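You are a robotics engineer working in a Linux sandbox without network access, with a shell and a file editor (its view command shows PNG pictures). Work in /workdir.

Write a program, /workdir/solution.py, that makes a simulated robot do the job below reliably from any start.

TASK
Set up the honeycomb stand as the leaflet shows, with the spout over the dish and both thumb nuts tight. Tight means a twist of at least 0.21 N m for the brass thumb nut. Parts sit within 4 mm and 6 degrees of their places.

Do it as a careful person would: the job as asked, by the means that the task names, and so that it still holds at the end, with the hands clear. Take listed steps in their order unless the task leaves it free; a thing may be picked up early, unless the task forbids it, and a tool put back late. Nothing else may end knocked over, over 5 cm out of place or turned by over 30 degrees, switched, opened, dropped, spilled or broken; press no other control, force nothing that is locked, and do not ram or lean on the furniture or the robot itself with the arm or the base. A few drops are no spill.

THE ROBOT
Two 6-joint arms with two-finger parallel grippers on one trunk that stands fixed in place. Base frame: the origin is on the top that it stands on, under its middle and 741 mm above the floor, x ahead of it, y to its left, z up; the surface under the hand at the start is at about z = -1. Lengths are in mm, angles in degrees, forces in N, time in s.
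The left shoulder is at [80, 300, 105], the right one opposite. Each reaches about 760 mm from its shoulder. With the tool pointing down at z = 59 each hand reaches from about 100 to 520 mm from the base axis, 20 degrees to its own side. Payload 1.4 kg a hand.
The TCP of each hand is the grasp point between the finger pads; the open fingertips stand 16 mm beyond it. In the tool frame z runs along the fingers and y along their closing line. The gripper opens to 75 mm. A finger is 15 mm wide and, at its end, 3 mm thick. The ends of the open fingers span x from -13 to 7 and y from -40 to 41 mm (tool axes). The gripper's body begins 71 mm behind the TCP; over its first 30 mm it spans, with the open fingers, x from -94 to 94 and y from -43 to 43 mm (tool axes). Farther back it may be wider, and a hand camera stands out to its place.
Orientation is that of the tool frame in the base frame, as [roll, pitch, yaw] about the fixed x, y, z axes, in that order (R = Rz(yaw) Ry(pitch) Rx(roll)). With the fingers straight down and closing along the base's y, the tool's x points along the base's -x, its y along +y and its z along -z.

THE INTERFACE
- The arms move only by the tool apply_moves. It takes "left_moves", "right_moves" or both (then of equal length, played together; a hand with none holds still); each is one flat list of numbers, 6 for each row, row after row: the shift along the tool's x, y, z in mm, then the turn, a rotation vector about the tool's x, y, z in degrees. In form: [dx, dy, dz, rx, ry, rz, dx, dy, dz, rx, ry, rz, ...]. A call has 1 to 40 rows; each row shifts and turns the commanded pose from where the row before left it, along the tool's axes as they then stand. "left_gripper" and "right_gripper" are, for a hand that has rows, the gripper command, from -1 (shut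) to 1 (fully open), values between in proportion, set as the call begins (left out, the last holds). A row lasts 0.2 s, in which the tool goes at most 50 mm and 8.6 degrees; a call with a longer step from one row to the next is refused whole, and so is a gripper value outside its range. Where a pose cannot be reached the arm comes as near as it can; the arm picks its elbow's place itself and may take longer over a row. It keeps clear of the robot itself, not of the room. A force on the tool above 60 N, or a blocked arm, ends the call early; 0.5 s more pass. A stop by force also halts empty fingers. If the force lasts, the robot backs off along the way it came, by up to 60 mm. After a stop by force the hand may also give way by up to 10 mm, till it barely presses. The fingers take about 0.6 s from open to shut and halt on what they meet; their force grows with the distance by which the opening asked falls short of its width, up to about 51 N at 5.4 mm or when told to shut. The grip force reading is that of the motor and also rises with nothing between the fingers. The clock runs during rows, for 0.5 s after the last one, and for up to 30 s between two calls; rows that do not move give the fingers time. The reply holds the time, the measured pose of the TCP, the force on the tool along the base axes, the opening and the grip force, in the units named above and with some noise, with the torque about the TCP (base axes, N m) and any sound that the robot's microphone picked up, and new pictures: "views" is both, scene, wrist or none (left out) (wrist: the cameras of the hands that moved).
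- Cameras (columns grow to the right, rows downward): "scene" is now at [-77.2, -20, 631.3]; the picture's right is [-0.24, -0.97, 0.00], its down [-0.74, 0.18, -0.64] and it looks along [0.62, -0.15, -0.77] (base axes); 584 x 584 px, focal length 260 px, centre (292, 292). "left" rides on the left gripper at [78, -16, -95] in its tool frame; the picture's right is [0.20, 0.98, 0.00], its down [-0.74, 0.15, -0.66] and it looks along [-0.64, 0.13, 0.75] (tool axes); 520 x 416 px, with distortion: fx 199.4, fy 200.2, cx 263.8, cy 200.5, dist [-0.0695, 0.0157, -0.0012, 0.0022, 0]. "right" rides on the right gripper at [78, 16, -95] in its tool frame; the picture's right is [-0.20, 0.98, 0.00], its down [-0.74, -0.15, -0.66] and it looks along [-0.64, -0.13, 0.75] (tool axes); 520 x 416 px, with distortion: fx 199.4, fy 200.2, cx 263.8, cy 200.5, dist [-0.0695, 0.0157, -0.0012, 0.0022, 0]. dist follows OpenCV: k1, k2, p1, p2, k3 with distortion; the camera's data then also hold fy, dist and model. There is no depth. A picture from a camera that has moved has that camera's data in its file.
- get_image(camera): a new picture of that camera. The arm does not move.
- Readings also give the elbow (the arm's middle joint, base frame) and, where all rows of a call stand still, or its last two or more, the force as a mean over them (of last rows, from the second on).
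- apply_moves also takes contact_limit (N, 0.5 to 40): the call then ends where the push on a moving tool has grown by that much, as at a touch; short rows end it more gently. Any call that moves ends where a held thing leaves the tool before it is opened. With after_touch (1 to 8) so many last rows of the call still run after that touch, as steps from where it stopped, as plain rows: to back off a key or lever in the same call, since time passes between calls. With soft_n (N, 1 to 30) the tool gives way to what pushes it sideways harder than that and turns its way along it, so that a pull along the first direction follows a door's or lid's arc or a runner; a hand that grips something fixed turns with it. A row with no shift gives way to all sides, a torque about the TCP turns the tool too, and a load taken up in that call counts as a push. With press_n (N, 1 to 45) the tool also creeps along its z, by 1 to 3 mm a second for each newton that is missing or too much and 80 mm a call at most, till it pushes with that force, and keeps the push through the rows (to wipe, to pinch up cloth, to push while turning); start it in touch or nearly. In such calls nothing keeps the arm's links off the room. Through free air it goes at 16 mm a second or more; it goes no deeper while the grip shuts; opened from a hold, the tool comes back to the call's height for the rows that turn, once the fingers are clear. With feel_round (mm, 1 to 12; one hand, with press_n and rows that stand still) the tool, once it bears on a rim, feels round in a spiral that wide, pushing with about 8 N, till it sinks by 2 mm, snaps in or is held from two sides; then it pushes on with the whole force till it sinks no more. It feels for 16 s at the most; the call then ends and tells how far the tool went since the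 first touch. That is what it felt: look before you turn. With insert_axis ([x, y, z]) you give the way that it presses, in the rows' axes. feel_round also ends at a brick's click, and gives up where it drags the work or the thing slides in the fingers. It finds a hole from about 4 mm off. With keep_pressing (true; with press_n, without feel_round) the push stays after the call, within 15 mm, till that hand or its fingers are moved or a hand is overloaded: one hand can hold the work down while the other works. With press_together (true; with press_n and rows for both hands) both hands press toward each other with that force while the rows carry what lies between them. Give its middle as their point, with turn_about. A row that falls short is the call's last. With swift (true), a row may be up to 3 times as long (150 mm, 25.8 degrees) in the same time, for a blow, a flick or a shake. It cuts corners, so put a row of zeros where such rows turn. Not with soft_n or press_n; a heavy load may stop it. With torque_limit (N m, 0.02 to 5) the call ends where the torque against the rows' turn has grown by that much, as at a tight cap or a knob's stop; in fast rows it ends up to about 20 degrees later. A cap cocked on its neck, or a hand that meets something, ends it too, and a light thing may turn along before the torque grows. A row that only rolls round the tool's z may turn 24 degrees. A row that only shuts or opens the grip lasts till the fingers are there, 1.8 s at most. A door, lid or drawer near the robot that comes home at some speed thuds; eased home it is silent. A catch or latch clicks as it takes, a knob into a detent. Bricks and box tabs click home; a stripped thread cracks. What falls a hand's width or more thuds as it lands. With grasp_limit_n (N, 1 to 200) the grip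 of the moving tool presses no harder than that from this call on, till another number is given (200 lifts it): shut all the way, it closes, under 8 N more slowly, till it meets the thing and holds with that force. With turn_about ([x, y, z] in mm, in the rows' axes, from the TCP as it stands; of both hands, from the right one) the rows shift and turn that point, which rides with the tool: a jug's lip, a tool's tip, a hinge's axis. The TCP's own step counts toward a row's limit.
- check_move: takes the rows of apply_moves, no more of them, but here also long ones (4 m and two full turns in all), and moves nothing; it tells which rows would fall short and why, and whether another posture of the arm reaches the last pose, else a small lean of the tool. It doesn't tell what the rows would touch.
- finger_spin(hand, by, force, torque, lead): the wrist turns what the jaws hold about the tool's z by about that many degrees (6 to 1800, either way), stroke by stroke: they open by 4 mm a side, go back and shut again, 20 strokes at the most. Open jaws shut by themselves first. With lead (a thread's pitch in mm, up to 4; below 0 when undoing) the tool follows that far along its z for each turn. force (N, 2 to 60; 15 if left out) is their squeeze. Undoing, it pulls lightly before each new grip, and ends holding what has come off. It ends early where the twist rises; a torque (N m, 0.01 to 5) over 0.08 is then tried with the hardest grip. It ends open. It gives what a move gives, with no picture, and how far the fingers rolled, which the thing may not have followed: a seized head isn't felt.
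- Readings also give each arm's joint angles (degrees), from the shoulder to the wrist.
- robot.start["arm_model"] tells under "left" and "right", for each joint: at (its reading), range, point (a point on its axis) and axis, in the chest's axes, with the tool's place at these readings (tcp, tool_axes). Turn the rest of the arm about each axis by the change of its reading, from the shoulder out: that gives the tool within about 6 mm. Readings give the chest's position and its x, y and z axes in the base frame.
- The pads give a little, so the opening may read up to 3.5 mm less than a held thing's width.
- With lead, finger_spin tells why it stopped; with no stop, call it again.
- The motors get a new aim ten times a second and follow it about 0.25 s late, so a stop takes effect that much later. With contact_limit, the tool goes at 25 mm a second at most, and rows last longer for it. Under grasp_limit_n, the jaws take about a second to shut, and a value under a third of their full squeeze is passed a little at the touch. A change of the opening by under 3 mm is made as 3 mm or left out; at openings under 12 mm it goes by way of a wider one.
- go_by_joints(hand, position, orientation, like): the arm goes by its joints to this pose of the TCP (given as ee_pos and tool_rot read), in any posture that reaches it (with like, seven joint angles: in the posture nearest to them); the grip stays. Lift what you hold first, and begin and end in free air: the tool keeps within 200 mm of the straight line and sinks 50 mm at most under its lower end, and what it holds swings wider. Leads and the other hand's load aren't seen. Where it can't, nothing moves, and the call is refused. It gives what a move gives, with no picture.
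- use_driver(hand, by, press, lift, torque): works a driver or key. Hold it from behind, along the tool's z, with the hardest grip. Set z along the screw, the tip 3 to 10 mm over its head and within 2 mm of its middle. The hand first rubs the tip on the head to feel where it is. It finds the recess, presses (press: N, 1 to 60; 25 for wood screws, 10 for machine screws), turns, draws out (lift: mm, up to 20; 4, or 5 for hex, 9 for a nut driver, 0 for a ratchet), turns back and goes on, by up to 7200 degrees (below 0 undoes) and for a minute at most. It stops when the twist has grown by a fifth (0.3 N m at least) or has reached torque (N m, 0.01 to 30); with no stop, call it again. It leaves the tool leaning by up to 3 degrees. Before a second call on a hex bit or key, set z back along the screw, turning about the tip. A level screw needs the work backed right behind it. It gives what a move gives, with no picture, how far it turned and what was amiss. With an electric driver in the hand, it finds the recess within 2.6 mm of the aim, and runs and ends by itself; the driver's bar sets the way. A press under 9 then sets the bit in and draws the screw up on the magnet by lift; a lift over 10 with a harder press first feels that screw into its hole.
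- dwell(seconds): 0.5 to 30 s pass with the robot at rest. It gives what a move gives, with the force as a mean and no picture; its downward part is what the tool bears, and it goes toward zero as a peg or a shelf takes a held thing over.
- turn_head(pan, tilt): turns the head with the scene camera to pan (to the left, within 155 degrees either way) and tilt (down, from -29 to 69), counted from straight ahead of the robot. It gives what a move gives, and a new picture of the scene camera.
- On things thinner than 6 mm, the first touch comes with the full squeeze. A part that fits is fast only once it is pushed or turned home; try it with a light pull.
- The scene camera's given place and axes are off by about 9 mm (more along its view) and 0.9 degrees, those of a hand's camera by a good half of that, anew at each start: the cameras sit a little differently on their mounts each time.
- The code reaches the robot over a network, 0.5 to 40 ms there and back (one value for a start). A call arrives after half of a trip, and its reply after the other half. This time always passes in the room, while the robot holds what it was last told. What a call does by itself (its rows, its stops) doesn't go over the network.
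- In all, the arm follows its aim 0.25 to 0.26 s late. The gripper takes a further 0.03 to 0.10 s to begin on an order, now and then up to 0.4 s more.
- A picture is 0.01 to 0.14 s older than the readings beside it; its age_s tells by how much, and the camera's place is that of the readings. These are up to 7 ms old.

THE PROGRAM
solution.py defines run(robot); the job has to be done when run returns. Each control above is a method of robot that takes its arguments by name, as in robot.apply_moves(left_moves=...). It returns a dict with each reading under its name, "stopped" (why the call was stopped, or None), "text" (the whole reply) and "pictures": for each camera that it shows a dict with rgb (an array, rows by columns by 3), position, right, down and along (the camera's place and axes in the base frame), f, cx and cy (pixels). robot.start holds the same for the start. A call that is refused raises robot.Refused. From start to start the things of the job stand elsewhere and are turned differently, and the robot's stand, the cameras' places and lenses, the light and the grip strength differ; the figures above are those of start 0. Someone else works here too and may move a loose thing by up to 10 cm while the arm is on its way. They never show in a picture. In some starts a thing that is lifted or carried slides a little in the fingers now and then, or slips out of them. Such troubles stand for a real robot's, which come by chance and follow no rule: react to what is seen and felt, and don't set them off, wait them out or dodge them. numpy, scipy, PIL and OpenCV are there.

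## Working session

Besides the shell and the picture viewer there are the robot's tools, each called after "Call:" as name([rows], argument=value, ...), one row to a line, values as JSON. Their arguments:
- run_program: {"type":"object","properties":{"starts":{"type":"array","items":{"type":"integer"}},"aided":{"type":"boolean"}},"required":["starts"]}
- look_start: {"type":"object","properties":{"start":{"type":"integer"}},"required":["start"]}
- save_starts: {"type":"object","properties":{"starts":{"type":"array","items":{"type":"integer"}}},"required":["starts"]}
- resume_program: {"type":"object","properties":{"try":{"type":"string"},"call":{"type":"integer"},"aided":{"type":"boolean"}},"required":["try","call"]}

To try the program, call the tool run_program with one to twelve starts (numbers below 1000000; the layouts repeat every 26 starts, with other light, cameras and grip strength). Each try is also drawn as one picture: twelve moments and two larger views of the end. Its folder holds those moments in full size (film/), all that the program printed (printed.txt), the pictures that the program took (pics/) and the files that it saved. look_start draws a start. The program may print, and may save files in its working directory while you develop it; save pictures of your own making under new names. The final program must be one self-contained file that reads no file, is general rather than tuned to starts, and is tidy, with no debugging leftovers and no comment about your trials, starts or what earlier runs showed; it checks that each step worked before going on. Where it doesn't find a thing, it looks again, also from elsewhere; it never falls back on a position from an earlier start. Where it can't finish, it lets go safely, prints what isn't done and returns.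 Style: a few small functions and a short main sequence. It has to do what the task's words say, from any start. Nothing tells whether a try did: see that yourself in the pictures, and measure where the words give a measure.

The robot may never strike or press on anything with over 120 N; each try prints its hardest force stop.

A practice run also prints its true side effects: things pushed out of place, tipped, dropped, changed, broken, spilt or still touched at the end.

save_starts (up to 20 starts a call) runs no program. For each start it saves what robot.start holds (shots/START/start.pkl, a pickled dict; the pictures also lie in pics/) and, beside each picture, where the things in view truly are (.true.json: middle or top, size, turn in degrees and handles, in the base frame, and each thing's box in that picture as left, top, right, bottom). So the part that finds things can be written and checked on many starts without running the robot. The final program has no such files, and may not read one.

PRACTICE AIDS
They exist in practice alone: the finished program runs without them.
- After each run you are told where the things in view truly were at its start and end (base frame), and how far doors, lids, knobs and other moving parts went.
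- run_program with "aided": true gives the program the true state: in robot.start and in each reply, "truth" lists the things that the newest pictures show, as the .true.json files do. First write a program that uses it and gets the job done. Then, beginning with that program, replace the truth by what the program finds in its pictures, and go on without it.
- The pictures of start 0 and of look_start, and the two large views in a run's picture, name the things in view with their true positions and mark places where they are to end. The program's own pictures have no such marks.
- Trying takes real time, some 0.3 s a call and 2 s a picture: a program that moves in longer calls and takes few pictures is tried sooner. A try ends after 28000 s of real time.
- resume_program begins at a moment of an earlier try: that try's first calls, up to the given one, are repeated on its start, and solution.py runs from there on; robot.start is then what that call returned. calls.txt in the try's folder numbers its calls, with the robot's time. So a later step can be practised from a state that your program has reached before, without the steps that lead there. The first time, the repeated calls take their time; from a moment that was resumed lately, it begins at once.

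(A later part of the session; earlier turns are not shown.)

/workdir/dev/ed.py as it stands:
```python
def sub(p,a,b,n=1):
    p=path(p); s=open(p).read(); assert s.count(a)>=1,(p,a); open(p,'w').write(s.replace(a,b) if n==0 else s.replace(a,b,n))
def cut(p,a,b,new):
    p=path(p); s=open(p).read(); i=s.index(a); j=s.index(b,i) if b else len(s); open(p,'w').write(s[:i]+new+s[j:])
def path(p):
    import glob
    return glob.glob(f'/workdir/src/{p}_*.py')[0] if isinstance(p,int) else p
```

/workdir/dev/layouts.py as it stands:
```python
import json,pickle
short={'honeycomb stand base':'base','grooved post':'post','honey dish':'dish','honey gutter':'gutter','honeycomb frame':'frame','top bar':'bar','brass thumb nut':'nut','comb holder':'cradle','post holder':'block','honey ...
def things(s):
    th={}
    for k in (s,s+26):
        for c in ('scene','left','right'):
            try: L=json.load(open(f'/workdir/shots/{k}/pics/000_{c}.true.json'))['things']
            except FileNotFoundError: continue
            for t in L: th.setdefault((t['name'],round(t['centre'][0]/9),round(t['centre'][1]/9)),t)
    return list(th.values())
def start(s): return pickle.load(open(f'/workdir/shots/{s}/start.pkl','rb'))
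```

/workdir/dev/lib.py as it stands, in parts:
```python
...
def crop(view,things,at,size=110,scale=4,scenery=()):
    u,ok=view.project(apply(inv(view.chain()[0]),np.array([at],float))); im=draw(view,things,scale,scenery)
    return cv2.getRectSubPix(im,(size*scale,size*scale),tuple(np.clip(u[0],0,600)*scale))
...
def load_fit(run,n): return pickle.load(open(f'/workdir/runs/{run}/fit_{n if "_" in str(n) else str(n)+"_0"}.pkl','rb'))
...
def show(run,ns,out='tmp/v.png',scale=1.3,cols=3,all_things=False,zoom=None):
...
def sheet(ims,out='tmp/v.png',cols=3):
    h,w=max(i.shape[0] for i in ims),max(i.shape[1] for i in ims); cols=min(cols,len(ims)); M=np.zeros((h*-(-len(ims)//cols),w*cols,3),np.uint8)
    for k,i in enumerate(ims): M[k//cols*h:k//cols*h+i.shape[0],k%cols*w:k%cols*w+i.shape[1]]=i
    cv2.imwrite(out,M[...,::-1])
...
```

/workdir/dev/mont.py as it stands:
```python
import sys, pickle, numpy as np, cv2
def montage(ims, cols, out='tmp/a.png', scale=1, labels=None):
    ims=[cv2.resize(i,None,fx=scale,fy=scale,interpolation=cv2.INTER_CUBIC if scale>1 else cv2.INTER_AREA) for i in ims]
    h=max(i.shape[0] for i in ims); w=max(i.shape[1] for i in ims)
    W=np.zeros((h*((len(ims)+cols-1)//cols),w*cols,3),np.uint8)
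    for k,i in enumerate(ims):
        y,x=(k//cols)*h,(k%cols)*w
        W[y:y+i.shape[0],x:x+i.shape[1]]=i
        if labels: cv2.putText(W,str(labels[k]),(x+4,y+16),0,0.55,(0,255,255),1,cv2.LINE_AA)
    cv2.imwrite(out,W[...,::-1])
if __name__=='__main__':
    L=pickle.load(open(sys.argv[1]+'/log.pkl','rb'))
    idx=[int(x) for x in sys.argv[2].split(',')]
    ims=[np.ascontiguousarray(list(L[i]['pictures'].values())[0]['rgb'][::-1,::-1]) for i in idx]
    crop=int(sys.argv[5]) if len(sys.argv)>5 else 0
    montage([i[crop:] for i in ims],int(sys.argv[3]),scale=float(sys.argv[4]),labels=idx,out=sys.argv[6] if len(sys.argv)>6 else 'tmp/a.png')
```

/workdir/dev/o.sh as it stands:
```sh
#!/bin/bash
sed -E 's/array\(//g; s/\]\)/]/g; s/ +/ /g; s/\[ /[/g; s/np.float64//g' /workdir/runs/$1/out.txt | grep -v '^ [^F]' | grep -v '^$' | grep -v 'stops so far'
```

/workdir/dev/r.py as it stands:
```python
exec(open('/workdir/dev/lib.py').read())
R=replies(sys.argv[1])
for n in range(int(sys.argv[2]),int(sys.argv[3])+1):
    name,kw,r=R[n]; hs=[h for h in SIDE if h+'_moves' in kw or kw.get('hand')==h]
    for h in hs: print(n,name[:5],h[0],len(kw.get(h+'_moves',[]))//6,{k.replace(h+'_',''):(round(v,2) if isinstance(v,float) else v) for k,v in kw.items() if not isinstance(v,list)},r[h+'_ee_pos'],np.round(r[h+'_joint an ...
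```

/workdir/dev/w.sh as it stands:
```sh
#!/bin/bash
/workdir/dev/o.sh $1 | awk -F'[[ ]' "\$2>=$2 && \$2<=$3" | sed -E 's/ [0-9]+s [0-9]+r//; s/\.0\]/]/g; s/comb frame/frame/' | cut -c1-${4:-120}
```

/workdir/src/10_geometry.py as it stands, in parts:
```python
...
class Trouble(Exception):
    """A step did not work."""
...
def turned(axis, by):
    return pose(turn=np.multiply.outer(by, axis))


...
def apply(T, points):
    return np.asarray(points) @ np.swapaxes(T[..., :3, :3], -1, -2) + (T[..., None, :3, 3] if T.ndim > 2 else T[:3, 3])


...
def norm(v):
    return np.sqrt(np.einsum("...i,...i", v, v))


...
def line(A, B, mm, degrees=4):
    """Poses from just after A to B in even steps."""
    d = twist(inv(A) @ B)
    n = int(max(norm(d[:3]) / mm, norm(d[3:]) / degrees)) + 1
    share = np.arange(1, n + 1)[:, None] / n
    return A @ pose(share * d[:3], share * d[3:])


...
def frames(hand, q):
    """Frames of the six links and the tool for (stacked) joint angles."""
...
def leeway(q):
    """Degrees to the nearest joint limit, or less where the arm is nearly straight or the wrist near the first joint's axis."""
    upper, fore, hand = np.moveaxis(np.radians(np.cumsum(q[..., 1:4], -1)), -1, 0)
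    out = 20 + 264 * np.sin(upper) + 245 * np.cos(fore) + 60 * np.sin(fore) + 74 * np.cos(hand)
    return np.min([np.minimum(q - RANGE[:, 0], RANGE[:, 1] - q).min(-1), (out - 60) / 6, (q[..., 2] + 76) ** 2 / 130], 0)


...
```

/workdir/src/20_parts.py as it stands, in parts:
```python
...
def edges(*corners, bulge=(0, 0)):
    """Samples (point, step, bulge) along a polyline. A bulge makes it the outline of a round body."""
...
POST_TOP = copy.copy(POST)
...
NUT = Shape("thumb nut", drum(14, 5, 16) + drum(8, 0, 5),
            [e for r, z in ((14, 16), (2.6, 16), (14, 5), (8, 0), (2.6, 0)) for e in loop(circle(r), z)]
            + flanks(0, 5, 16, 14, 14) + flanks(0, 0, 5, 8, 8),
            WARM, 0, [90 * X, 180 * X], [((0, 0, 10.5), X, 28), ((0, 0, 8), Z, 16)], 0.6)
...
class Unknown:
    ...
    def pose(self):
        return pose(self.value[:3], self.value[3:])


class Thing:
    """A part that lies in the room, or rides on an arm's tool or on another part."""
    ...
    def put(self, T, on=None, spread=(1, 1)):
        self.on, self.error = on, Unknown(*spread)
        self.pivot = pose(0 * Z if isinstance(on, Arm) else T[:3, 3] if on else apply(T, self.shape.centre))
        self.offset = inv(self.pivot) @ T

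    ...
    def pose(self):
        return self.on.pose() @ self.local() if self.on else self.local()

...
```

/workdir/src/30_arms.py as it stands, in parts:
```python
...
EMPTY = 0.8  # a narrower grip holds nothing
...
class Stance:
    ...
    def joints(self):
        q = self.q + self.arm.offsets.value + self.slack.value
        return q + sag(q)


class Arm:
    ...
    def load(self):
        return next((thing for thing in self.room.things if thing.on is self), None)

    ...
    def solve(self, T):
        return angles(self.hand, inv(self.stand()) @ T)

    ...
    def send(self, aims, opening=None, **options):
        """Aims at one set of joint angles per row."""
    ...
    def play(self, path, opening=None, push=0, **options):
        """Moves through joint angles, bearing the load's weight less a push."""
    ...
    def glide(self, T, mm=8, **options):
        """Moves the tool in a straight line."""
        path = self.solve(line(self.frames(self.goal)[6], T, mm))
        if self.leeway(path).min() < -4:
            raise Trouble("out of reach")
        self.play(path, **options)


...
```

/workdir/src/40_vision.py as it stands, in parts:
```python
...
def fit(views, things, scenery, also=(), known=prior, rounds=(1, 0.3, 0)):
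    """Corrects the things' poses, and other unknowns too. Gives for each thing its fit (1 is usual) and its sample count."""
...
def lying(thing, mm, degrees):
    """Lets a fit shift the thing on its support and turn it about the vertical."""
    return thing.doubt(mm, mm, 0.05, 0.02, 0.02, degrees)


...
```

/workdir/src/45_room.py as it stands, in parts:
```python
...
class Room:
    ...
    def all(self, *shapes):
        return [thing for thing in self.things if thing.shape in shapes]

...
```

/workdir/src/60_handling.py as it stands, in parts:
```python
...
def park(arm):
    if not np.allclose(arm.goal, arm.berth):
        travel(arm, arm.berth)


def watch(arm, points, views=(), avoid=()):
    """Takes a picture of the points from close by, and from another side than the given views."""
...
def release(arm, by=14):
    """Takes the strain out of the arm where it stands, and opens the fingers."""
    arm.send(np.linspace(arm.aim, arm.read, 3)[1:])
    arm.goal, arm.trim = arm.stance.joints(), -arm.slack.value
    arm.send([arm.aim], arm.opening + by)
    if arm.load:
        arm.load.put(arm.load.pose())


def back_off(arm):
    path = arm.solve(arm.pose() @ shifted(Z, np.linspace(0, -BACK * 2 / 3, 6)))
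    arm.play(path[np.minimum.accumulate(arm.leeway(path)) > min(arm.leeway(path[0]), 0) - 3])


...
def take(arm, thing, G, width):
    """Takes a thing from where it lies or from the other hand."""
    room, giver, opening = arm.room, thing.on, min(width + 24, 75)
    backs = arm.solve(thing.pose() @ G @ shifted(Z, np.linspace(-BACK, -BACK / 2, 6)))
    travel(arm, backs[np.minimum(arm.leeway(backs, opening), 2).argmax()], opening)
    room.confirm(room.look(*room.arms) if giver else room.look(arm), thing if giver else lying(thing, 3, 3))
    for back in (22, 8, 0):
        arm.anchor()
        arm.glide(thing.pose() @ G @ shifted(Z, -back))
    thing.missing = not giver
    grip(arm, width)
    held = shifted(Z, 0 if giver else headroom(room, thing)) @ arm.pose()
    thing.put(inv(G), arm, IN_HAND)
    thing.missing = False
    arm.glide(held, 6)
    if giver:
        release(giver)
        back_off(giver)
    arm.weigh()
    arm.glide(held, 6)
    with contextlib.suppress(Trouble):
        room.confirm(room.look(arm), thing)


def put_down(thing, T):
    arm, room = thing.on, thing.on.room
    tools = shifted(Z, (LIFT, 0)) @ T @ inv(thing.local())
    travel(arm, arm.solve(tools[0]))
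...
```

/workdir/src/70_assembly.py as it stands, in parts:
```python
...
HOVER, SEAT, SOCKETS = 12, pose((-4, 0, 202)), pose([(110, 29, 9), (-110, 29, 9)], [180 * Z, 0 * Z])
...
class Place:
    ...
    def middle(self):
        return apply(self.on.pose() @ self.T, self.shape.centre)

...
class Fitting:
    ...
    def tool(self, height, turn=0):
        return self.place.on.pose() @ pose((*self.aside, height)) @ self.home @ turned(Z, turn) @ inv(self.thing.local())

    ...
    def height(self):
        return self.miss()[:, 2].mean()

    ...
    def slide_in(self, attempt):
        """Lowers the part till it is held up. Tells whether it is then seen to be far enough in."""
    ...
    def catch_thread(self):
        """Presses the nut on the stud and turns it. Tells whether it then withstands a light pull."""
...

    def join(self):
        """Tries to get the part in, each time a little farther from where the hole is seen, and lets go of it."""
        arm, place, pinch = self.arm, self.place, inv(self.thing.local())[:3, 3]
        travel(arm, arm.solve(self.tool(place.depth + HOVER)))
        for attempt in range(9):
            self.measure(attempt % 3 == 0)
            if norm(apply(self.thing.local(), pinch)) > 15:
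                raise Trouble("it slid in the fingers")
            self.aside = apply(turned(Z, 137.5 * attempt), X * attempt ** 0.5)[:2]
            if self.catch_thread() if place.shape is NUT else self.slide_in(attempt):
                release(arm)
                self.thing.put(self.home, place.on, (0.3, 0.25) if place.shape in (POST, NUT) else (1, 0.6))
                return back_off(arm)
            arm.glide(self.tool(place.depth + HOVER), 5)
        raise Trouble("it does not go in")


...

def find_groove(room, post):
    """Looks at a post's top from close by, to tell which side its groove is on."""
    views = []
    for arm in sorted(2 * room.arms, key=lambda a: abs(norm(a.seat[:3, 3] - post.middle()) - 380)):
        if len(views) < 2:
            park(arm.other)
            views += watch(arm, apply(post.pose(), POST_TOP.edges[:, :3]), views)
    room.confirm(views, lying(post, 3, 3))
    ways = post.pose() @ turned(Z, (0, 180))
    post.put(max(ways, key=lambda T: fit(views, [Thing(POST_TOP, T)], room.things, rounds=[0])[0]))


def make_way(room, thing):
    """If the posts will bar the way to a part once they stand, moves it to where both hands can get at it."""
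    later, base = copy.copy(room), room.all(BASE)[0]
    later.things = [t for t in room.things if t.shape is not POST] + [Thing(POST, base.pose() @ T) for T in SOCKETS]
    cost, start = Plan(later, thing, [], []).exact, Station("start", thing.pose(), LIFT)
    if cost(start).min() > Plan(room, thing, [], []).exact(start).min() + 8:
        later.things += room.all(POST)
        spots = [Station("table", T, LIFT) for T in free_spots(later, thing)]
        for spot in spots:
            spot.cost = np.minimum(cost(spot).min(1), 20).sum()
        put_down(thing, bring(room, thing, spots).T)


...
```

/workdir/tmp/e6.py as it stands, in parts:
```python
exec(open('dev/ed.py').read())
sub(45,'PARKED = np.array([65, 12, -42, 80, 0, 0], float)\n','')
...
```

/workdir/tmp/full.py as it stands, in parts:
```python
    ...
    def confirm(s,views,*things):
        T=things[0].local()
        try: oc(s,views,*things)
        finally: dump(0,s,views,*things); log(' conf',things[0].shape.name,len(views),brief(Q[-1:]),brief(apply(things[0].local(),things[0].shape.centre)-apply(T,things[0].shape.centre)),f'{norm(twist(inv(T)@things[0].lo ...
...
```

```bash
cd /workdir && dev/w.sh 033_start206 555 640 170; python3 dev/r.py 033_start206 588 640 | cut -c1-200
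```

```text
[559] conf base 4 [1.1] [-2.0 1.7 -0] 0.0
[559] conf top bar 4 [1.2] [5.6 0.8 4.4] 3.2
[561] settled [-0.3 -0.4 21.1] [-0.7 28.6 224]y0t179
[565] conf base 2 [1.2] [-0.8 -0.7 0] 0.2
[565] conf top bar 2 [1] [0.2 0.3 -0.2] 0.2
[565] IN [-1.7 -0.1 2.8] [-2.1 28.3 208]y0t179 
[569] insp 2 1.2 [-1.3 -0.6 0.4 -0.5 -0.1 0.3] [-0.7 28.6 205]y0t180
[569] checkpoint thumb nut
[574] conf thumb nut 1 [1.2] [-1.1 -1.4 -0] 0.1
[581] conf thumb nut 1 [1] [1.1 -0.2 -2.5] 0.5
[581] took left 26.6 [0.2 4.6 16.5]
[590] conf base 4 [1.1] [2.8 -2.5 0] 0.5
[590] conf thumb nut 4 [0.9] [-0.2 -0.1 0.1] 0.6
[596] settled [0.6 -0.5 1.6] [-114.2 28.7 225]y172t0
[598] PRINT thumb nut: out of reach
[599] checkpoint thumb nut
[609] conf base 4 [1] [-5.7 -0.2 0] 0.4
[609] conf thumb nut 4 [0.8] [-0.5 0.3 0.6] 5.1
[609] PRINT thumb nut: out of reach
[612] STOP stopped in row 30 (left hand): the arm was blocked; the commanded pose is now the measured one
[612] TEXT stopped in row 30 (left hand): the arm was blocked; the commanded pose is now the measured one
[614] checkpoint thumb nut
[621] STOP stopped in row 12 (left hand): the force on the tool passed its limit at 62 N (the readings are from after the stop); the commanded pose is now the measured on
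[621] TEXT stopped in row 12 (left hand): the force on the tool passed its limit at 62 N (the readings are from after the stop); the commanded pose is now the measured on
[622] PRINT thumb nut: stopped in row 12 (left hand): the force on the tool passed its limit at 62 N (the readings are from after the stop); the commanded pose is now the
[624] checkpoint thumb nut
[625] TEXT the left wrist leant on something, up to 13 N
[632] STOP stopped in row 3 (left hand): the force on the tool passed its limit at 64 N (the readings are from after the stop); the commanded pose is now the measured one
[632] TEXT stopped in row 3 (left hand): the force on the tool passed its limit at 64 N (the readings are from after the stop); the commanded pose is now the measured one
[633] PRINT thumb nut: stopped in row 3 (left hand): the force on the tool passed its limit at 64 N (the readings are from after the stop); the commanded pose is now the 
[638] checkpoint thumb nut
[638] PRINT thumb nut: no way to grasp it and bring it there
[639] checkpoint thumb nut
[639] PRINT thumb nut: no way to grasp it and bring it there
[639] checkpoint thumb nut
[639] PRINT thumb nut: no way to grasp it and bring it there
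[639] checkpoint thumb nut
[639] PRINT thumb nut: no way to grasp it and bring it there
[639] checkpoint thumb nut
[639] PRINT thumb nut: no way to grasp it and bring it there
[639] checkpoint thumb nut
[639] PRINT thumb nut: no way to grasp it and bring it there
[639] checkpoint thumb nut
[639] PRINT thumb nut: no way to grasp it and bring it there
[639] checkpoint thumb nut
[639] PRINT thumb nut: no way to grasp it and bring it there
[639] checkpoint thumb nut
[639] PRINT thumb nut: no way to grasp it and bring it there
[639] checkpoint thumb nut
[639] PRINT thumb nut: no way to grasp it and bring it there
[639] PRINT Not done (too many mishaps): thumb nut, thumb nut
[640] FINAL dish | post [110.2 28.6 114]y-180t0 | tter | rame | bar | nut 
588 apply r 1 {'views': 'wrist'} [479.6, -14.1, 307.2] [23, 30, 0, 41, 59, 60, 22] F [1.7, 0.4, 0.9] w 49.3 0.0  
589 apply r 18 {} [534.9, 10.2, 312.5] [24, 36, 0, 35, 50, 49, -47] F [4.2, 1.2, 2.5] w 49.3 0.0  
590 apply r 1 {'views': 'wrist'} [534.6, 10.7, 312.1] [25, 36, 0, 35, 50, 49, -47] F [0.1, -0.2, 0.0] w 49.3 0.0  
591 apply l 4 {} [579.8, 124.0, 232.9] [21, 40, 0, 34, 60, 98, 6] F [3.5, -0.7, 3.0] w 26.6 60.2  
592 apply l 1 {} [580.2, 124.4, 232.4] [21, 40, 0, 33, 61, 98, 6] F [-0.4, -0.2, -3.2] w 26.6 59.8  
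593 apply l 1 {} [580.0, 123.9, 232.5] [21, 40, 0, 33, 61, 98, 6] F [-1.8, 0.0, -2.6] w 26.6 60.3  
594 apply l 1 {} [579.8, 123.4, 233.5] [21, 40, 0, 34, 61, 98, 6] F [4.9, -1.1, 2.0] w 26.6 59.3  
595 apply l 1 {} [580.9, 125.2, 232.3] [20, 41, 0, 32, 62, 98, 6] F [-4.0, 1.3, -6.3] w 26.6 59.7  
596 apply l 1 {} [580.0, 123.6, 233.2] [21, 40, 0, 33, 61, 98, 6] F [4.8, -1.3, 1.7] w 26.6 59.8  
597 apply l 3 {} [578.3, 124.0, 232.1] [21, 38, 0, 37, 59, 98, 6] F [3.9, -0.8, 3.4] w 26.6 60.3  
598 apply l 8 {} [581.6, 126.7, 231.4] [15, 43, 0, 28, 65, 74, -19] F [-2.5, -0.1, -0.3] w 26.6 59.9  
599 apply r 39 {} [219.6, -641.9, 331.0] [-64, 12, 0, 48, 80, 92, 2] F [0.3, 0.0, 0.9] w 49.3 0.0  
600 apply l 13 {} [574.2, 127.4, 233.5] [20, 46, 0, 22, 70, 97, 6] F [0.3, 0.4, -1.4] w 26.6 59.5  
601 apply l 1 {'views': 'wrist'} [574.2, 127.5, 233.6] [20, 46, 0, 22, 70, 97, 6] F [0.3, -0.6, -1.5] w 26.6 59.4  
602 apply r 22 {} [522.4, -372.5, 338.3] [-13, 16, 0, 51, 61, 68, -50] F [-3.3, -0.2, -4.4] w 49.3 0.0  
603 apply r 21 {} [503.8, -8.7, 297.1] [26, 15, 0, 74, 34, 52, -88] F [2.3, 1.4, 1.3] w 49.3 0.1  
604 apply r 1 {'views': 'wrist'} [503.8, -8.6, 296.8] [26, 15, 0, 74, 34, 52, -88] F [0.3, -0.4, -0.3] w 49.3 0.1  
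605 apply r 7 {} [592.9, 18.6, 263.1] [25, 28, 0, 77, 6, 55, -104] F [-3.1, -1.2, -1.3] w 49.3 0.0  
606 apply r 1 {'views': 'wrist'} [592.8, 18.3, 263.4] [25, 28, 0, 77, 6, 55, -104] F [-1.5, -0.9, -0.1] w 49.3 0.1  
607 apply r 24 {} [546.5, -81.3, 433.1] [11, 14, 0, 75, -13, 39, -13] F [-1.1, 0.4, 0.0] w 49.3 0.2  
608 apply r 23 {} [537.0, -6.9, 289.7] [15, 31, 0, 84, -26, 35, 91] F [-1.9, -1.2, -0.3] w 49.3 0.1  
609 apply r 1 {'views': 'wrist'} [536.9, -7.1, 289.8] [15, 31, 0, 84, -26, 35, 91] F [1.5, -0.4, -0.1] w 49.3 0.1  
610 apply r 21 {} [601.0, -374.6, 339.3] [-20, 23, 0, 61, 28, 59, 53] F [-1.2, 1.6, -2.3] w 49.3 0.0  
611 apply r 20 {} [219.1, -641.1, 329.9] [-65, 11, 0, 48, 80, 92, 3] F [0.2, 0.6, 0.2] w 49.3 0.2  
612 apply l 30 {} [491.0, 202.8, 240.6] [1, -8, 0, 121, -10, 52, -26] F [-1.8, -0.1, 1.4] w 26.2 58.6 stopped in row 30 (left hand): the arm was blocked; the comm 
613 go_by l 0 {'hand': 'left'} [490.7, 200.3, 241.4] [2, -8, 0, 121, -10, 52, -26] F [-2.1, -0.1, -0.1] w 26.2 57.9  
614 apply l 38 {} [217.9, 644.3, 329.4] [-65, 11, 0, 49, 79, 91, -3] F [-0.4, 0.4, -3.2] w 25.5 52.8  
615 apply l 24 {} [387.4, 452.0, 200.2] [-29, 1, 0, 90, 59, 73, -36] F [1.5, 1.7, 4.7] w 25.5 52.8  
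616 apply l 24 {} [340.6, 236.1, 73.8] [5, -11, 0, 129, 41, 63, -68] F [-0.2, 12.3, 27.0] w 25.5 52.7  
617 apply l 1 {'views': 'wrist'} [340.5, 236.0, 73.7] [5, -11, 0, 129, 41, 63, -68] F [0.3, 12.9, 26.9] w 25.5 52.0  
618 apply r 24 {} [438.1, -129.3, 299.3] [30, 4, 0, 71, 55, 102, -8] F [1.9, 0.3, 0.9] w 49.3 0.1  
619 apply r 24 {} [318.3, 85.0, 172.5] [65, 13, 0, 90, 37, 103, -57] F [-1.5, -3.1, -1.2] w 49.3 0.0  
620 apply r 1 {'views': 'wrist'} [317.3, 85.7, 172.1] [65, 13, 0, 90, 37, 103, -57] F [-1.3, 0.3, 0.2] w 49.3 0.0  
621 apply l 17 {} [340.5, 240.4, 78.2] [4, -13, 0, 129, 41, 63, -68] F [0.1, 1.8, 4.4] w 25.5 52.9 stopped in row 12 (left hand): the force on the tool passed  
622 go_by l 0 {'hand': 'left'} [342.7, 241.3, 79.1] [4, -13, 0, 129, 41, 63, -67] F [-0.6, 0.9, 1.1] w 25.5 52.6  
623 apply r 23 {} [445.3, -217.5, 305.4] [20, 9, 0, 60, 71, 100, -35] F [0.3, 0.3, -0.3] w 49.3 0.0  
624 apply r 23 {} [216.2, -642.9, 327.8] [-65, 12, 0, 48, 80, 92, 3] F [0.4, 0.3, -0.8] w 49.3 0.0  
625 apply l 34 {} [249.3, 161.9, 70.6] [70, 6, 0, 128, 61, 128, -56] F [10.2, -4.1, 1.5] w 25.2 52.1  
626 apply l 1 {'views': 'wrist'} [249.4, 161.9, 70.6] [70, 6, 0, 128, 61, 128, -56] F [11.8, -2.4, 3.3] w 25.2 51.6  
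627 apply r 21 {} [392.1, -205.4, 336.7] [-8, -3, 0, 79, 67, 46, 62] F [0.3, -0.8, -0.3] w 49.3 0.1  
628 apply r 20 {} [280.1, -45.6, 118.1] [19, 19, 0, 120, 51, 21, 81] F [0.0, 0.0, 0.8] w 49.3 0.0  
629 apply r 1 {'views': 'wrist'} [279.8, -45.2, 118.2] [19, 19, 0, 120, 51, 21, 81] F [0.1, -0.4, -0.1] w 49.3 0.1  
630 apply l 15 {} [261.0, 175.6, 52.0] [68, 11, 0, 132, 55, 134, -55] F [-6.3, -19.4, 27.3] w 25.2 51.6  
631 apply l 5 {} [260.6, 176.8, 50.2] [68, 12, 0, 132, 56, 134, -55] F [-15.8, -24.6, 44.0] w 25.2 51.5  
632 apply l 3 {} [261.5, 170.0, 51.2] [68, 11, 0, 131, 55, 133, -55] F [1.9, -1.6, 0.9] w 25.2 51.5 stopped in row 3 (left hand): the force on the tool passed i 
633 go_by l 0 {'hand': 'left'} [261.5, 167.6, 49.2] [68, 11, 0, 131, 54, 132, -56] F [2.2, -0.2, -0.7] w 25.2 52.3  
634 apply r 21 {} [348.9, -237.1, 289.0] [-6, -12, 0, 86, 71, 68, 45] F [0.1, -0.4, -0.5] w 49.3 0.1  
635 apply r 21 {} [213.7, -641.2, 330.5] [-66, 11, 0, 48, 80, 91, 3] F [-1.9, 0.8, -1.0] w 49.3 0.0  
636 apply l 31 {} [378.2, 514.2, 111.3] [-16, 20, 0, 94, 55, 123, -41] F [-1.3, -1.1, -2.6] w 25.2 51.8  
637 apply l 30 {} [162.6, 775.4, 161.0] [-70, 31, 0, 63, 56, 108, -24] F [-1.1, -2.4, -4.5] w 25.5 52.2  
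638 apply l 30 {} [-307.3, 735.5, 245.9] [-130, 45, 0, 25, 61, 90, -3] F [0.9, -0.9, -2.9] w 25.2 51.6  
639 apply r 28 {} [-307.3, -730.0, 240.4] [-130, 42, 0, 32, 58, 92, 3] F [0.7, 1.0, -1.5] w 49.3 0.1  
```

```bash
cd /workdir && cat > tmp/e.py <<'E'
exec(open('dev/ed.py').read())
sub(30,'''        """Moves the tool in a straight line."""
        path = self.solve(line(self.frames(self.goal)[6], T, mm))
        if self.leeway(path).min() < -4:
            raise Trouble("out of reach")
        self.play(path, **options)
''','''        """Moves the tool in a straight line, as far as it gets."""
        path = self.solve(line(self.frames(self.goal)[6], T, mm))
        within = np.minimum.accumulate(self.leeway(path)) > -4
        self.play(path[within] if within.any() else [self.goal], **options)
        if not within.all():
            raise Trouble("out of reach")
''')
sub(60,'''    arm.send(np.linspace(arm.aim, arm.read, 3)[1:])
    arm.goal, arm.trim = arm.stance.joints(), -arm.slack.value
    arm.send([arm.aim], arm.opening + by)
    if arm.load:
        arm.load.put(arm.load.pose())
''','''    with contextlib.suppress(Trouble):
        arm.send(np.linspace(arm.aim, arm.read, 3)[1:])
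    arm.goal, arm.trim = arm.stance.joints(), -arm.slack.value
    if arm.load:
        arm.load.put(arm.load.pose())
    arm.send([arm.aim], arm.opening + by)
''')
sub(70,'''    def join(self):''','''    def insert(self, attempt):
        """Tells whether the part went in, and else draws it out. One that is stuck after a mishap stays, or the stand would come along."""
        arm, depth, screwed = self.arm, self.place.depth, self.place.shape is NUT
        try:
            if self.catch_thread() if screwed else self.slide_in(attempt):
                return True
            arm.glide(self.tool(depth + HOVER), 5)
            return False
        except Trouble:
            with contextlib.suppress(Trouble):
                arm.glide(self.tool(depth + HOVER), 5)
            if arm.opening < EMPTY or self.height() > (7 if screwed else depth - 2):
                raise
            return True

    def join(self):''')
sub(70,'''            if self.catch_thread() if place.shape is NUT else self.slide_in(attempt):
                release(arm)''','''            if self.insert(attempt):
                release(arm)''')
sub(70,'''                return back_off(arm)
            arm.glide(self.tool(place.depth + HOVER), 5)
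''','''                return back_off(arm)
''')
E
python3 tmp/e.py; dev/w.sh 033_start217 125 212 170; sed -n 1,116p src/20_parts.py | grep -n -A6 "^POST\|^class Shape\|def grounded\|def settled" | cut -c1-170 | head -70; cat > tmp/a1.py <<'E'
exec(open('dev/lib.py').read())
show('033_start217',['194_0','202_0'],scale=1.3,cols=2,all_things=True)
room,views,things,tr,res=load_fit('033_start217','194_0')
print(things[0].pose(),[t for t in tr if 'grooved' in t['name']])
E
python3 tmp/a1.py
```

```text
[125] conf post 2 [1.2] [-0.8 -0.5 0] 1.0
[125] top 2 [0.9 70]
[125] top 2 [0.2 64]
[128] conf post 1 [1] [-0.2 0.5 0] 1.3
[135] conf post 1 [1] [-1.2 -0.1 -0.3] 1.0
[135] took left 21.8 [0.4 12.0 174.2]
[136] STOP stopped in row 17 (left hand): the held thing left the tool; the commanded pose is now the measured one
[136] TEXT stopped in row 17 (left hand): the held thing left the tool; the commanded pose is now the measured one
[137] PRINT post: stopped in row 17 (left hand): the held thing left the tool; the commanded pose is now the measured one
[189] found post [352.2 224.7 11] up0
[189] checkpoint post
[194] conf post 2 [1.1] [-0.4 -0.5 0] 0.2
[194] top 2 [0.9 33]
[194] top 2 [0.6 14]
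[194] PRINT post: no way to grasp it and bring it there
[197] checkpoint post
[202] conf post 2 [1.2] [0.0 3.0 0] 0.2
[202] top 2 [1.0 25]
[202] top 2 [1.0 10]
[202] PRINT post: no way to grasp it and bring it there
[204] checkpoint post
[210] conf post 2 [0.7] [-1.5 0.0 0] 0.1
[210] top 2 [0.6 47]
[210] top 2 [0.9 52]
[210] PRINT post: no way to grasp it and bring it there
[212] checkpoint post
42:class Shape:
43-    """Solids, visible edges, tint (warm, light, dark), the turn about z that leaves it the same,
44-    its other resting turns, where it can be pinched (centre, closing line, width), and its weight."""
45-
46-    def __init__(self, name, solids, lines, tint, period=360, tumbles=(), pinches=(), weight=0):
47-        self.name, self.tint, self.period, self.pinches, self.weight = name, np.float32(tint), period, pinches, weight
48-        self.solids, self.halves = map(np.array, zip(*solids))
--
59:    def grounded(self, T):
60-        return shifted(Z, -apply(T, self.corners)[..., 2].min()) @ T
61-
62:    def settled(self, T):
63-        """The pose in which it comes to rest when it is let go over the table, tipped about its x axis at most."""
64-        rest = max(self.rests, key=lambda R: R[2, :3] @ T[2, :3])
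65-        return pose(apply(T, self.centre) * (1, 1, 0), np.degrees(np.arctan2(T[1, 0], T[0, 0])) * Z) @ rest
66-
67-
68-BOTH, NOWHERE = (1, -1), shifted(Z, -1000)
--
77:POST = Shape("post", [box(-11, 3, -23, 23, 0, 190), box(-11, 11, -23, 23, 0, 66), box(-6.1, -1.9, -2.1, 2.1, 190, 209)]
78-             + [box(-11, 11, 13 * s, 23 * s, 0, 190) for s in BOTH],
79-             [edges((x, y, 2), (x, y, 190))[0] for x, y in rectangle(11, 23)] + loop(rectangle(11, 23), 2)
80-             + loop([(11, 15), (11, 23), (-11, 23), (-11, -23), (11, -23), (11, -15), (3, -15), (3, 15)], 190)
81-             + edges((11, 13, 186), (11, 13, 66), (11, -13, 66), (11, -13, 186)) + flanks(-4, 191, 209, 3, 3),
82-             WARM, 360, [90 * Y, -90 * Y, 90 * X, -90 * X],
83-             [((0, 0, z), Y, 46) for z in (60, 90, 120, 150, 178)] + [((0, 0, 52), X, 22)]
--
85:POST_TOP = copy.copy(POST)
86:POST_TOP.edges = POST.edges[(POST.edges[:, 2] > 189) & (np.abs(POST.edges[:, 1]) < 16)]
87-TRAY = [(10, -43), (94, 0), (94, 43), (-94, 43), (-94, 0), (-10, -43)]
88-GUTTER = Shape("gutter", [box(-94, 94, 41, 43, 0, 22), box(-94, 94, 0, 43, 0, 9)]
89-               + [solid for s in BOTH for solid in (
90-                   box(92 * s, 94 * s, 0, 43, 0, 22), box(92 * s, 106 * s, 9, 33, 0, 22),
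91-                   box(-47, 47, 0, 2, 0, 22, pose((52 * s, -21.5, 0), 27.1 * s * Z)),
92-                   box(-47, 47, 0, 40, 0, 3, pose((52 * s, -21.5, 0), 27.1 * s * Z)))],
[[  0.     0.22   0.98 249.5 ]
 [  0.     0.98  -0.22 246.96]
 [ -1.     0.     0.    11.  ]
 [  0.     0.     0.     1.  ]] [{'name': 'grooved post', 'centre': [384.0, -76.0, 113.0], 'size': [22.0, 46.0, 209.0], 'yaw': 83.0, 'tilt': 0, 'foot_top_z': [9.0, 218.0]}, {'name': 'grooved post', 'centre': [332.0, 226.0, 11.0], 'size': [22.0, 46.0, 209.0], 'yaw': 167.0, 'tilt': 90, 'foot_top_z': [0.0, 22.0]}]
```

View /workdir/tmp/v.png

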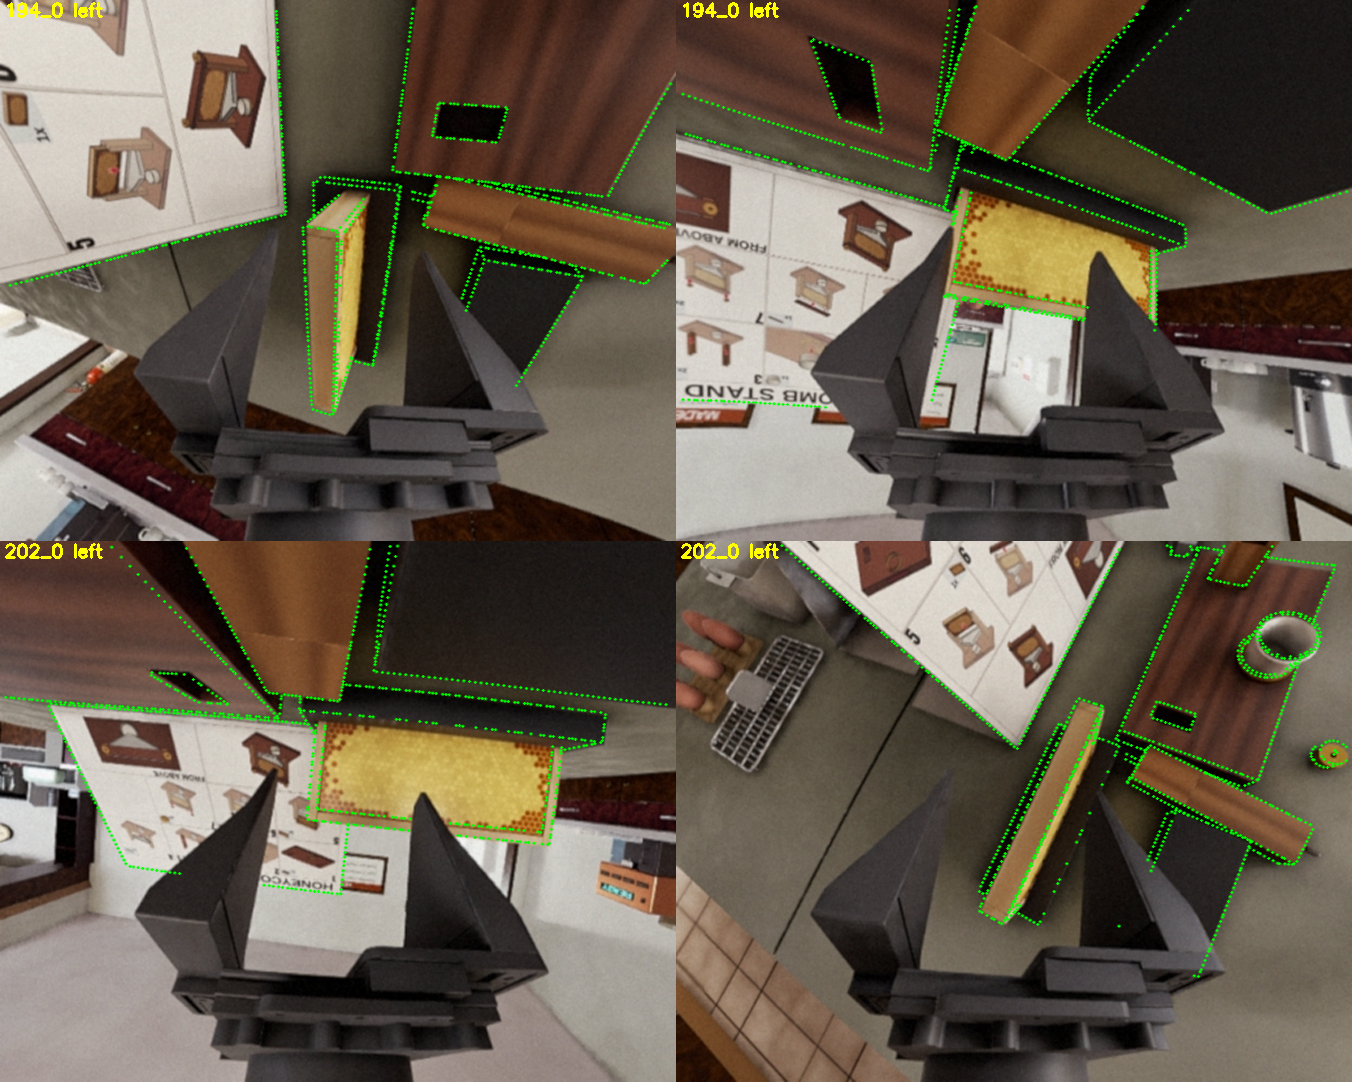

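```bash
cd /workdir && cat > tmp/e.py <<'E'
exec(open('dev/ed.py').read())
cut(70,'def find_groove','def make_way','''def find_groove(room, post):
    """Looks at a post's top from close by, to tell which side its groove is on. Of a fallen post, either end may be the top."""
    def evidence(T):
        quality, count = fit(views, [Thing(POST_TOP, T)], [t for t in room.things if t is not post], rounds=[0])
        return (quality - 0.6) @ count

    ends, views = pose([0 * Z, 190 * Z], [0 * X, 180 * X])[:1 + (post.pose()[2, 2] < 0.7)], []
    for end in post.pose() @ ends:
        first = len(views)
        for arm in sorted(2 * room.arms, key=lambda a: abs(norm(a.seat[:3, 3] - post.middle()) - 380)):
            if len(views) <= first + len(ends):
                park(arm.other)
                views += watch(arm, apply(end, POST_TOP.edges[:, :3]), views[first:])
    room.confirm(views, lying(post, 3, 3))
    post.put(max(np.vstack(post.pose() @ ends[:, None] @ turned(Z, (0, 180))), key=evidence))


''')
sub(20,'for z in (60, 90, 120, 150, 178)]','for z in (15, 60, 90, 120, 150, 178)]')
E
python3 tmp/e.py; sed -n '/^def find_groove/,/^def install/p' src/70_assembly.py | head -22; cat dev/res.sh; dev/res.sh 033_start217 189 1
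```

```text
def find_groove(room, post):
    """Looks at a post's top from close by, to tell which side its groove is on. Of a fallen post, either end may be the top."""
    def evidence(T):
        quality, count = fit(views, [Thing(POST_TOP, T)], [t for t in room.things if t is not post], rounds=[0])
        return (quality - 0.6) @ count

    ends, views = pose([0 * Z, 190 * Z], [0 * X, 180 * X])[:1 + (post.pose()[2, 2] < 0.7)], []
    for end in post.pose() @ ends:
        first = len(views)
        for arm in sorted(2 * room.arms, key=lambda a: abs(norm(a.seat[:3, 3] - post.middle()) - 380)):
            if len(views) <= first + len(ends):
                park(arm.other)
                views += watch(arm, apply(end, POST_TOP.edges[:, :3]), views[first:])
    room.confirm(views, lying(post, 3, 3))
    post.put(max(np.vstack(post.pose() @ ends[:, None] @ turned(Z, (0, 180))), key=evidence))


def make_way(room, thing):
    """If the posts will bar the way to a part once they stand, moves it to where both hands can get at it."""
    later, base = copy.copy(room), room.all(BASE)[0]
    later.things = [t for t in room.things if t.shape is not POST] + [Thing(POST, base.pose() @ T) for T in SOCKETS]
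    cost, start = Plan(later, thing, [], []).exact, Station("start", thing.pose(), LIFT)
#!/bin/bash
# dev/res.sh RUN call steps | dev/res.sh (no resume)
cd /workdir; if [ -z "$1" ]; then R="None,9"; else R="('$1',$2),${3:-9}"; fi
sed -i "s/^RESUME,STEPS=.*/RESUME,STEPS=$R/" tmp/full.py; dev/mk.sh tmp/full.py
1826 solution.py
```

Call:
resume_program(try="033_start217", call=189, aided=true)

```text
start 217: the program ran to its end; ended at 1533 s after 395 calls; force stops 0; side effects: none; picture: runs/034_start217/film.png
truly, at the start (base frame, mm): honeycomb stand base middle [368.0, 36.0, 17.0], turned -97.0 degrees; grooved post middle [182.0, 78.0, 104.0], turned 56.0 degrees; grooved post middle [408.0, 451.0, 104.0], turned -83.0 degrees; honey dish middle [142.0, -21.0, 17.0], turned 176.0 degrees; honey gutter middle [462.0, -250.0, 11.0], turned 86.0 degrees; honeycomb frame middle [513.0, 302.0, 56.0], turned -96.0 degrees; top bar middle [185.0, -251.0, 6.0], turned 98.0 degrees; brass thumb nut middle [377.0, -198.0, 8.0], turned 130.0 degrees; brass thumb nut middle [232.0, 134.0, 8.0], turned -122.0 degrees; post holder middle [353.0, 330.0, 14.0], turned 83.0 degrees; comb holder middle [513.0, 302.0, 11.0], turned -96.0 degrees; honeycomb stand leaflet middle [659.0, 1.0, 132.0], turned -97.0 degrees
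truly, at the end (base frame, mm): honeycomb stand base middle [368.0, 36.0, 17.0], turned -97.0 degrees; grooved post middle [384.0, -76.0, 113.0], turned 83.0 degrees; grooved post middle [411.0, 142.0, 113.0], turned -97.0 degrees; honey dish middle [327.0, 41.0, 44.0], turned -166.0 degrees; honey gutter middle [462.0, -250.0, 11.0], turned 86.0 degrees; honeycomb frame middle [513.0, 302.0, 56.0], turned -96.0 degrees; top bar middle [185.0, -251.0, 6.0], turned 98.0 degrees; brass thumb nut middle [377.0, -198.0, 8.0], turned 130.0 degrees; brass thumb nut middle [265.0, 174.0, 8.0], turned -121.0 degrees
```

```bash
cd /workdir && dev/w.sh 034_start217 189 400 140 | grep -v "conf base"
```

```text
[189] checkpoint post
[210] conf post 6 [1.1] [-1.7 -0.0 0] 0.1
[210] top 6 [1.0 69]
[210] top 6 [0.2 53]
[210] top 6 [0.6 87]
[210] top 6 [0.4 87]
[215] conf post 1 [1.4] [-0.5 0.4 0] 0.2
[222] conf post 1 [1] [-1.9 0.4 -2.1] 1.4
[222] took left 45.8 [-9.9 0.3 13.3]
[226] conf post 2 [1] [0.2 0.4 2] 1.7
[236] conf post 1 [0.8] [-4.4 -0.1 -1.1] 1.0
[236] took right 45.4 [0.6 0.1 145.5]
[246] conf post 4 [0.9] [6.9 -0.1 2.5] 0.9
[249] settled [0.1 -0.5 21.8] [109.2 29.5 113]y-180t0 [-109.6 30.9 116]y0t180
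[252] wiggle False [-1.4 2.5 16.8] [109.2 29.5 113]y-180t0 [-110.9 33.7 113]y-1t179
[252] notin [-1.4 2.5 16.8] [109.2 29.5 113]y-180t0 [-110.9 33.7 113]y-1t179 
[254] conf post 2 [0.9] [-5.2 0.2 -2.4] 1.1
[259] settled [-1.4 1.1 23] [109.2 29.5 113]y-180t0 [-111.7 31.6 113]y-1t180
[262] wiggle False [-4.4 2.3 21.5] [109.2 29.5 113]y-180t0 [-113.5 30.4 113]y-1t179
[262] notin [-4.4 2.3 21.5] [109.2 29.5 113]y-180t0 [-113.5 30.4 113]y-1t179 
[264] conf post 2 [0.9] [-0.3 -0.0 -0.5] 0.8
[270] settled [-3.1 0.2 26.3] [109.2 29.5 113]y-180t0 [-112.2 27.5 113]y0t179
[270] notin [-3.1 0.2 26.3] [109.2 29.5 113]y-180t0 [-112.2 27.5 113]y0t179 
[280] conf post 4 [0.9] [0.5 -0.2 0.5] 1.5
[286] settled [1.8 2.9 21.3] [109.2 29.5 113]y-180t0 [-108.8 33.0 113]y0t179
[289] wiggle False [-0.8 5.7 19.2] [109.2 29.5 113]y-180t0 [-110.8 32.7 113]y0t179
[289] notin [-0.8 5.7 19.2] [109.2 29.5 113]y-180t0 [-110.8 32.7 113]y0t179 
[291] conf post 2 [1] [-0.5 0.0 -0.3] 0.8
[297] settled [-0.5 -0.3 22.5] [109.2 29.5 113]y-180t0 [-114.8 32.3 113]y1t180
[300] wiggle False [-3.0 -0.0 20.8] [109.2 29.5 113]y-180t0 [-115.7 31.1 113]y1t180
[300] notin [-3.0 -0.0 20.8] [109.2 29.5 113]y-180t0 [-115.7 31.1 113]y1t180 
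[302] conf post 2 [0.9] [0.3 0.2 -1.3] 1.9
[308] settled [0.8 -1.3 23.6] [109.2 29.5 113]y-180t0 [-114.3 28.3 113]y1t180
[311] wiggle False [1.0 1.4 22.1] [109.2 29.5 113]y-180t0 [-115.3 28.2 113]y1t180
[311] notin [1.0 1.4 22.1] [109.2 29.5 113]y-180t0 [-115.3 28.2 113]y1t180 
[320] conf post 4 [1] [6.2 -0.2 1.5] 1.2
[326] settled [0.1 1.6 19.6] [109.2 29.5 113]y-180t0 [-110.8 32.7 115]y1t179
[329] wiggle False [0.1 3.3 15.7] [109.2 29.5 113]y-180t0 [-110.1 34.8 113]y1t180
[329] notin [0.1 3.3 15.7] [109.2 29.5 113]y-180t0 [-110.1 34.8 113]y1t180 
[331] conf post 2 [1] [-1.1 -0.2 0] 0.7
[336] settled [-0.9 -2.3 23.3] [109.2 29.5 113]y-180t0 [-110.2 27.8 117]y1t180
[339] wiggle False [-2.7 -2.1 18.2] [109.2 29.5 113]y-180t0 [-112.1 26.5 113]y1t179
[339] notin [-2.7 -2.1 18.2] [109.2 29.5 113]y-180t0 [-112.1 26.5 113]y1t179 
[341] conf post 2 [0.9] [0.2 -0.0 0.1] 0.1
[344] settled [2.1 0.8 24.9] [109.2 29.5 113]y-180t0 [-106.6 31.2 119]y1t179
[347] wiggle False [1.6 2.6 17.4] [109.2 29.5 113]y-180t0 [-105.9 33.3 113]y1t178
[347] notin [1.6 2.6 17.4] [109.2 29.5 113]y-180t0 [-105.9 33.3 113]y1t178 
[348] PRINT post: it does not go in
[350] checkpoint post
[358] conf post 4 [1] [0.7 0.1 0] 0.8
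[362] settled [0.1 -0.4 22.2] [109.2 29.5 113]y-180t0 [-110.5 29.8 116]y1t179
[365] wiggle False [-2.9 3.8 18] [109.2 29.5 113]y-180t0 [-113.5 30.4 113]y1t179
[365] notin [-2.9 3.8 18] [109.2 29.5 113]y-180t0 [-113.5 30.4 113]y1t179 
[367] conf post 2 [0.9] [-0.2 -0.0 -0.2] 0.6
[369] settled [-0.9 0.1 23] [109.2 29.5 113]y-180t0 [-109.6 30.9 117]y1t180
[372] wiggle False [-3.8 3.1 17.9] [109.2 29.5 113]y-180t0 [-111.1 34.7 113]y1t179
[372] notin [-3.8 3.1 17.9] [109.2 29.5 113]y-180t0 [-111.1 34.7 113]y1t179 
[374] conf post 2 [0.9] [-0.3 0.0 -0.1] 0.2
[380] settled [0.3 -4.0 23] [109.2 29.5 113]y-180t0 [-108.1 27.0 116]y1t179
[382] wiggle True [2.7 -4.3 18.8] [109.2 29.5 113]y-180t0 [-107.9 25.0 113]y1t179
[385] wiggle False [1.5 -4.0 18.3] [109.2 29.5 113]y-180t0 [-108.0 26.0 113]y1t180
[385] notin [1.5 -4.0 18.3] [109.2 29.5 113]y-180t0 [-108.0 26.0 113]y1t180 
[393] conf post 4 [0.9] [0.2 0.1 -0.1] 0.9
[397] settled [0.8 2.0 23.4] [109.2 29.5 113]y-180t0 [-108.8 33.0 118]y0t180
[400] wiggle False [1.8 5.0 16.8] [109.2 29.5 113]y-180t0 [-108.0 34.1 113]y-1t179
[400] notin [1.8 5.0 16.8] [109.2 29.5 113]y-180t0 [-108.0 34.1 113]y-1t179 
```

```bash
cd /workdir && dev/w.sh 034_start217 400 600 140 | grep -v "conf base\|notin\|wiggle\|settled" | tail -32; cat > tmp/a1.py <<'E'
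exec(open('dev/lib.py').read())
room,views,things,tr,res=load_fit('034_start217','210_0')
post=things[0]; ends=pose([0*Z,190*Z],[0*X,180*X]); W=np.vstack(post.pose()@ends[:,None]@turned(Z,(0,180))); sc=[t for t in room.things if t is not post]
ims=[]
for k,T in enumerate(W):
    t=Thing(POST_TOP,T); print(fit(views,[t],sc,rounds=[0]),t.error.value)
    for v in views[k//2*3:][:3]: ims.append(crop(v,[t],apply(T,(0,0,190)),90,4,sc))
sheet(ims,cols=3)
E
python3 tmp/a1.py
```

```text
[402] conf post 2 [0.9] [-6.2 0.2 -2.2] 0.7
[410] conf post 2 [0.9] [1.1 0.2 0] 0.9
[428] conf post 4 [0.9] [-0.9 -0.3 0.3] 1.8
[436] conf post 2 [0.9] [-0.4 0.2 -0.4] 1.2
[447] conf post 2 [0.9] [0.1 0.0 -0.1] 0.2
[457] PRINT post: it does not go in
[469] TEXT heard: thud
[471] conf post 2 [0.3] [0.0 0.0 0] 0.0
[524] found post [156.2 119.2 11] up-0
[524] checkpoint post
[547] conf post 6 [1.1] [-1.5 0.5 0] 0.2
[547] top 6 [1.0 68]
[547] top 6 [0.2 58]
[547] top 6 [0.5 123]
[547] top 6 [0.2 107]
[550] conf post 1 [1] [1.3 0.6 -0] 0.3
[557] conf post 1 [0.8] [-0.2 -0.5 -1] 0.4
[557] took left 45.4 [-6.8 -0.5 95.9]
[567] conf post 4 [1.2] [0.1 0.3 0.1] 0.2
[574] conf post 2 [0.9] [0.1 -0.2 0] 0.1
[574] IN [0.6 0.6 1.7] [109.2 29.5 113]y-180t0 [-110.5 29.8 113]y0t0 
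[578] insp 2 0.8 [0.8 0.3 1.3 -0.1 -0.1 0.2] [109.2 29.5 113]y-180t0 [-110.5 29.8 113]y0t0
[584] FINAL dish [0.0 -41.3 44]y-69t0 | post [109.2 29.5 113]y-180t0 [-110.5 29.8 113]y0t0 | tter | rame | bar | nut 
(array([1.01]), array([69])) [-0.1  -0.48  0.08 -0.11  0.1  -0.51]
(array([0.16]), array([53])) [-0.68 -0.06  0.42 -0.04 -0.13 -0.12]
(array([0.57]), array([87])) [ 1.13  0.2   0.57 -0.3   0.74 -0.16]
(array([0.42]), array([87])) [ 0.39  0.51 -1.05 -0.37 -0.84 -0.56]
```

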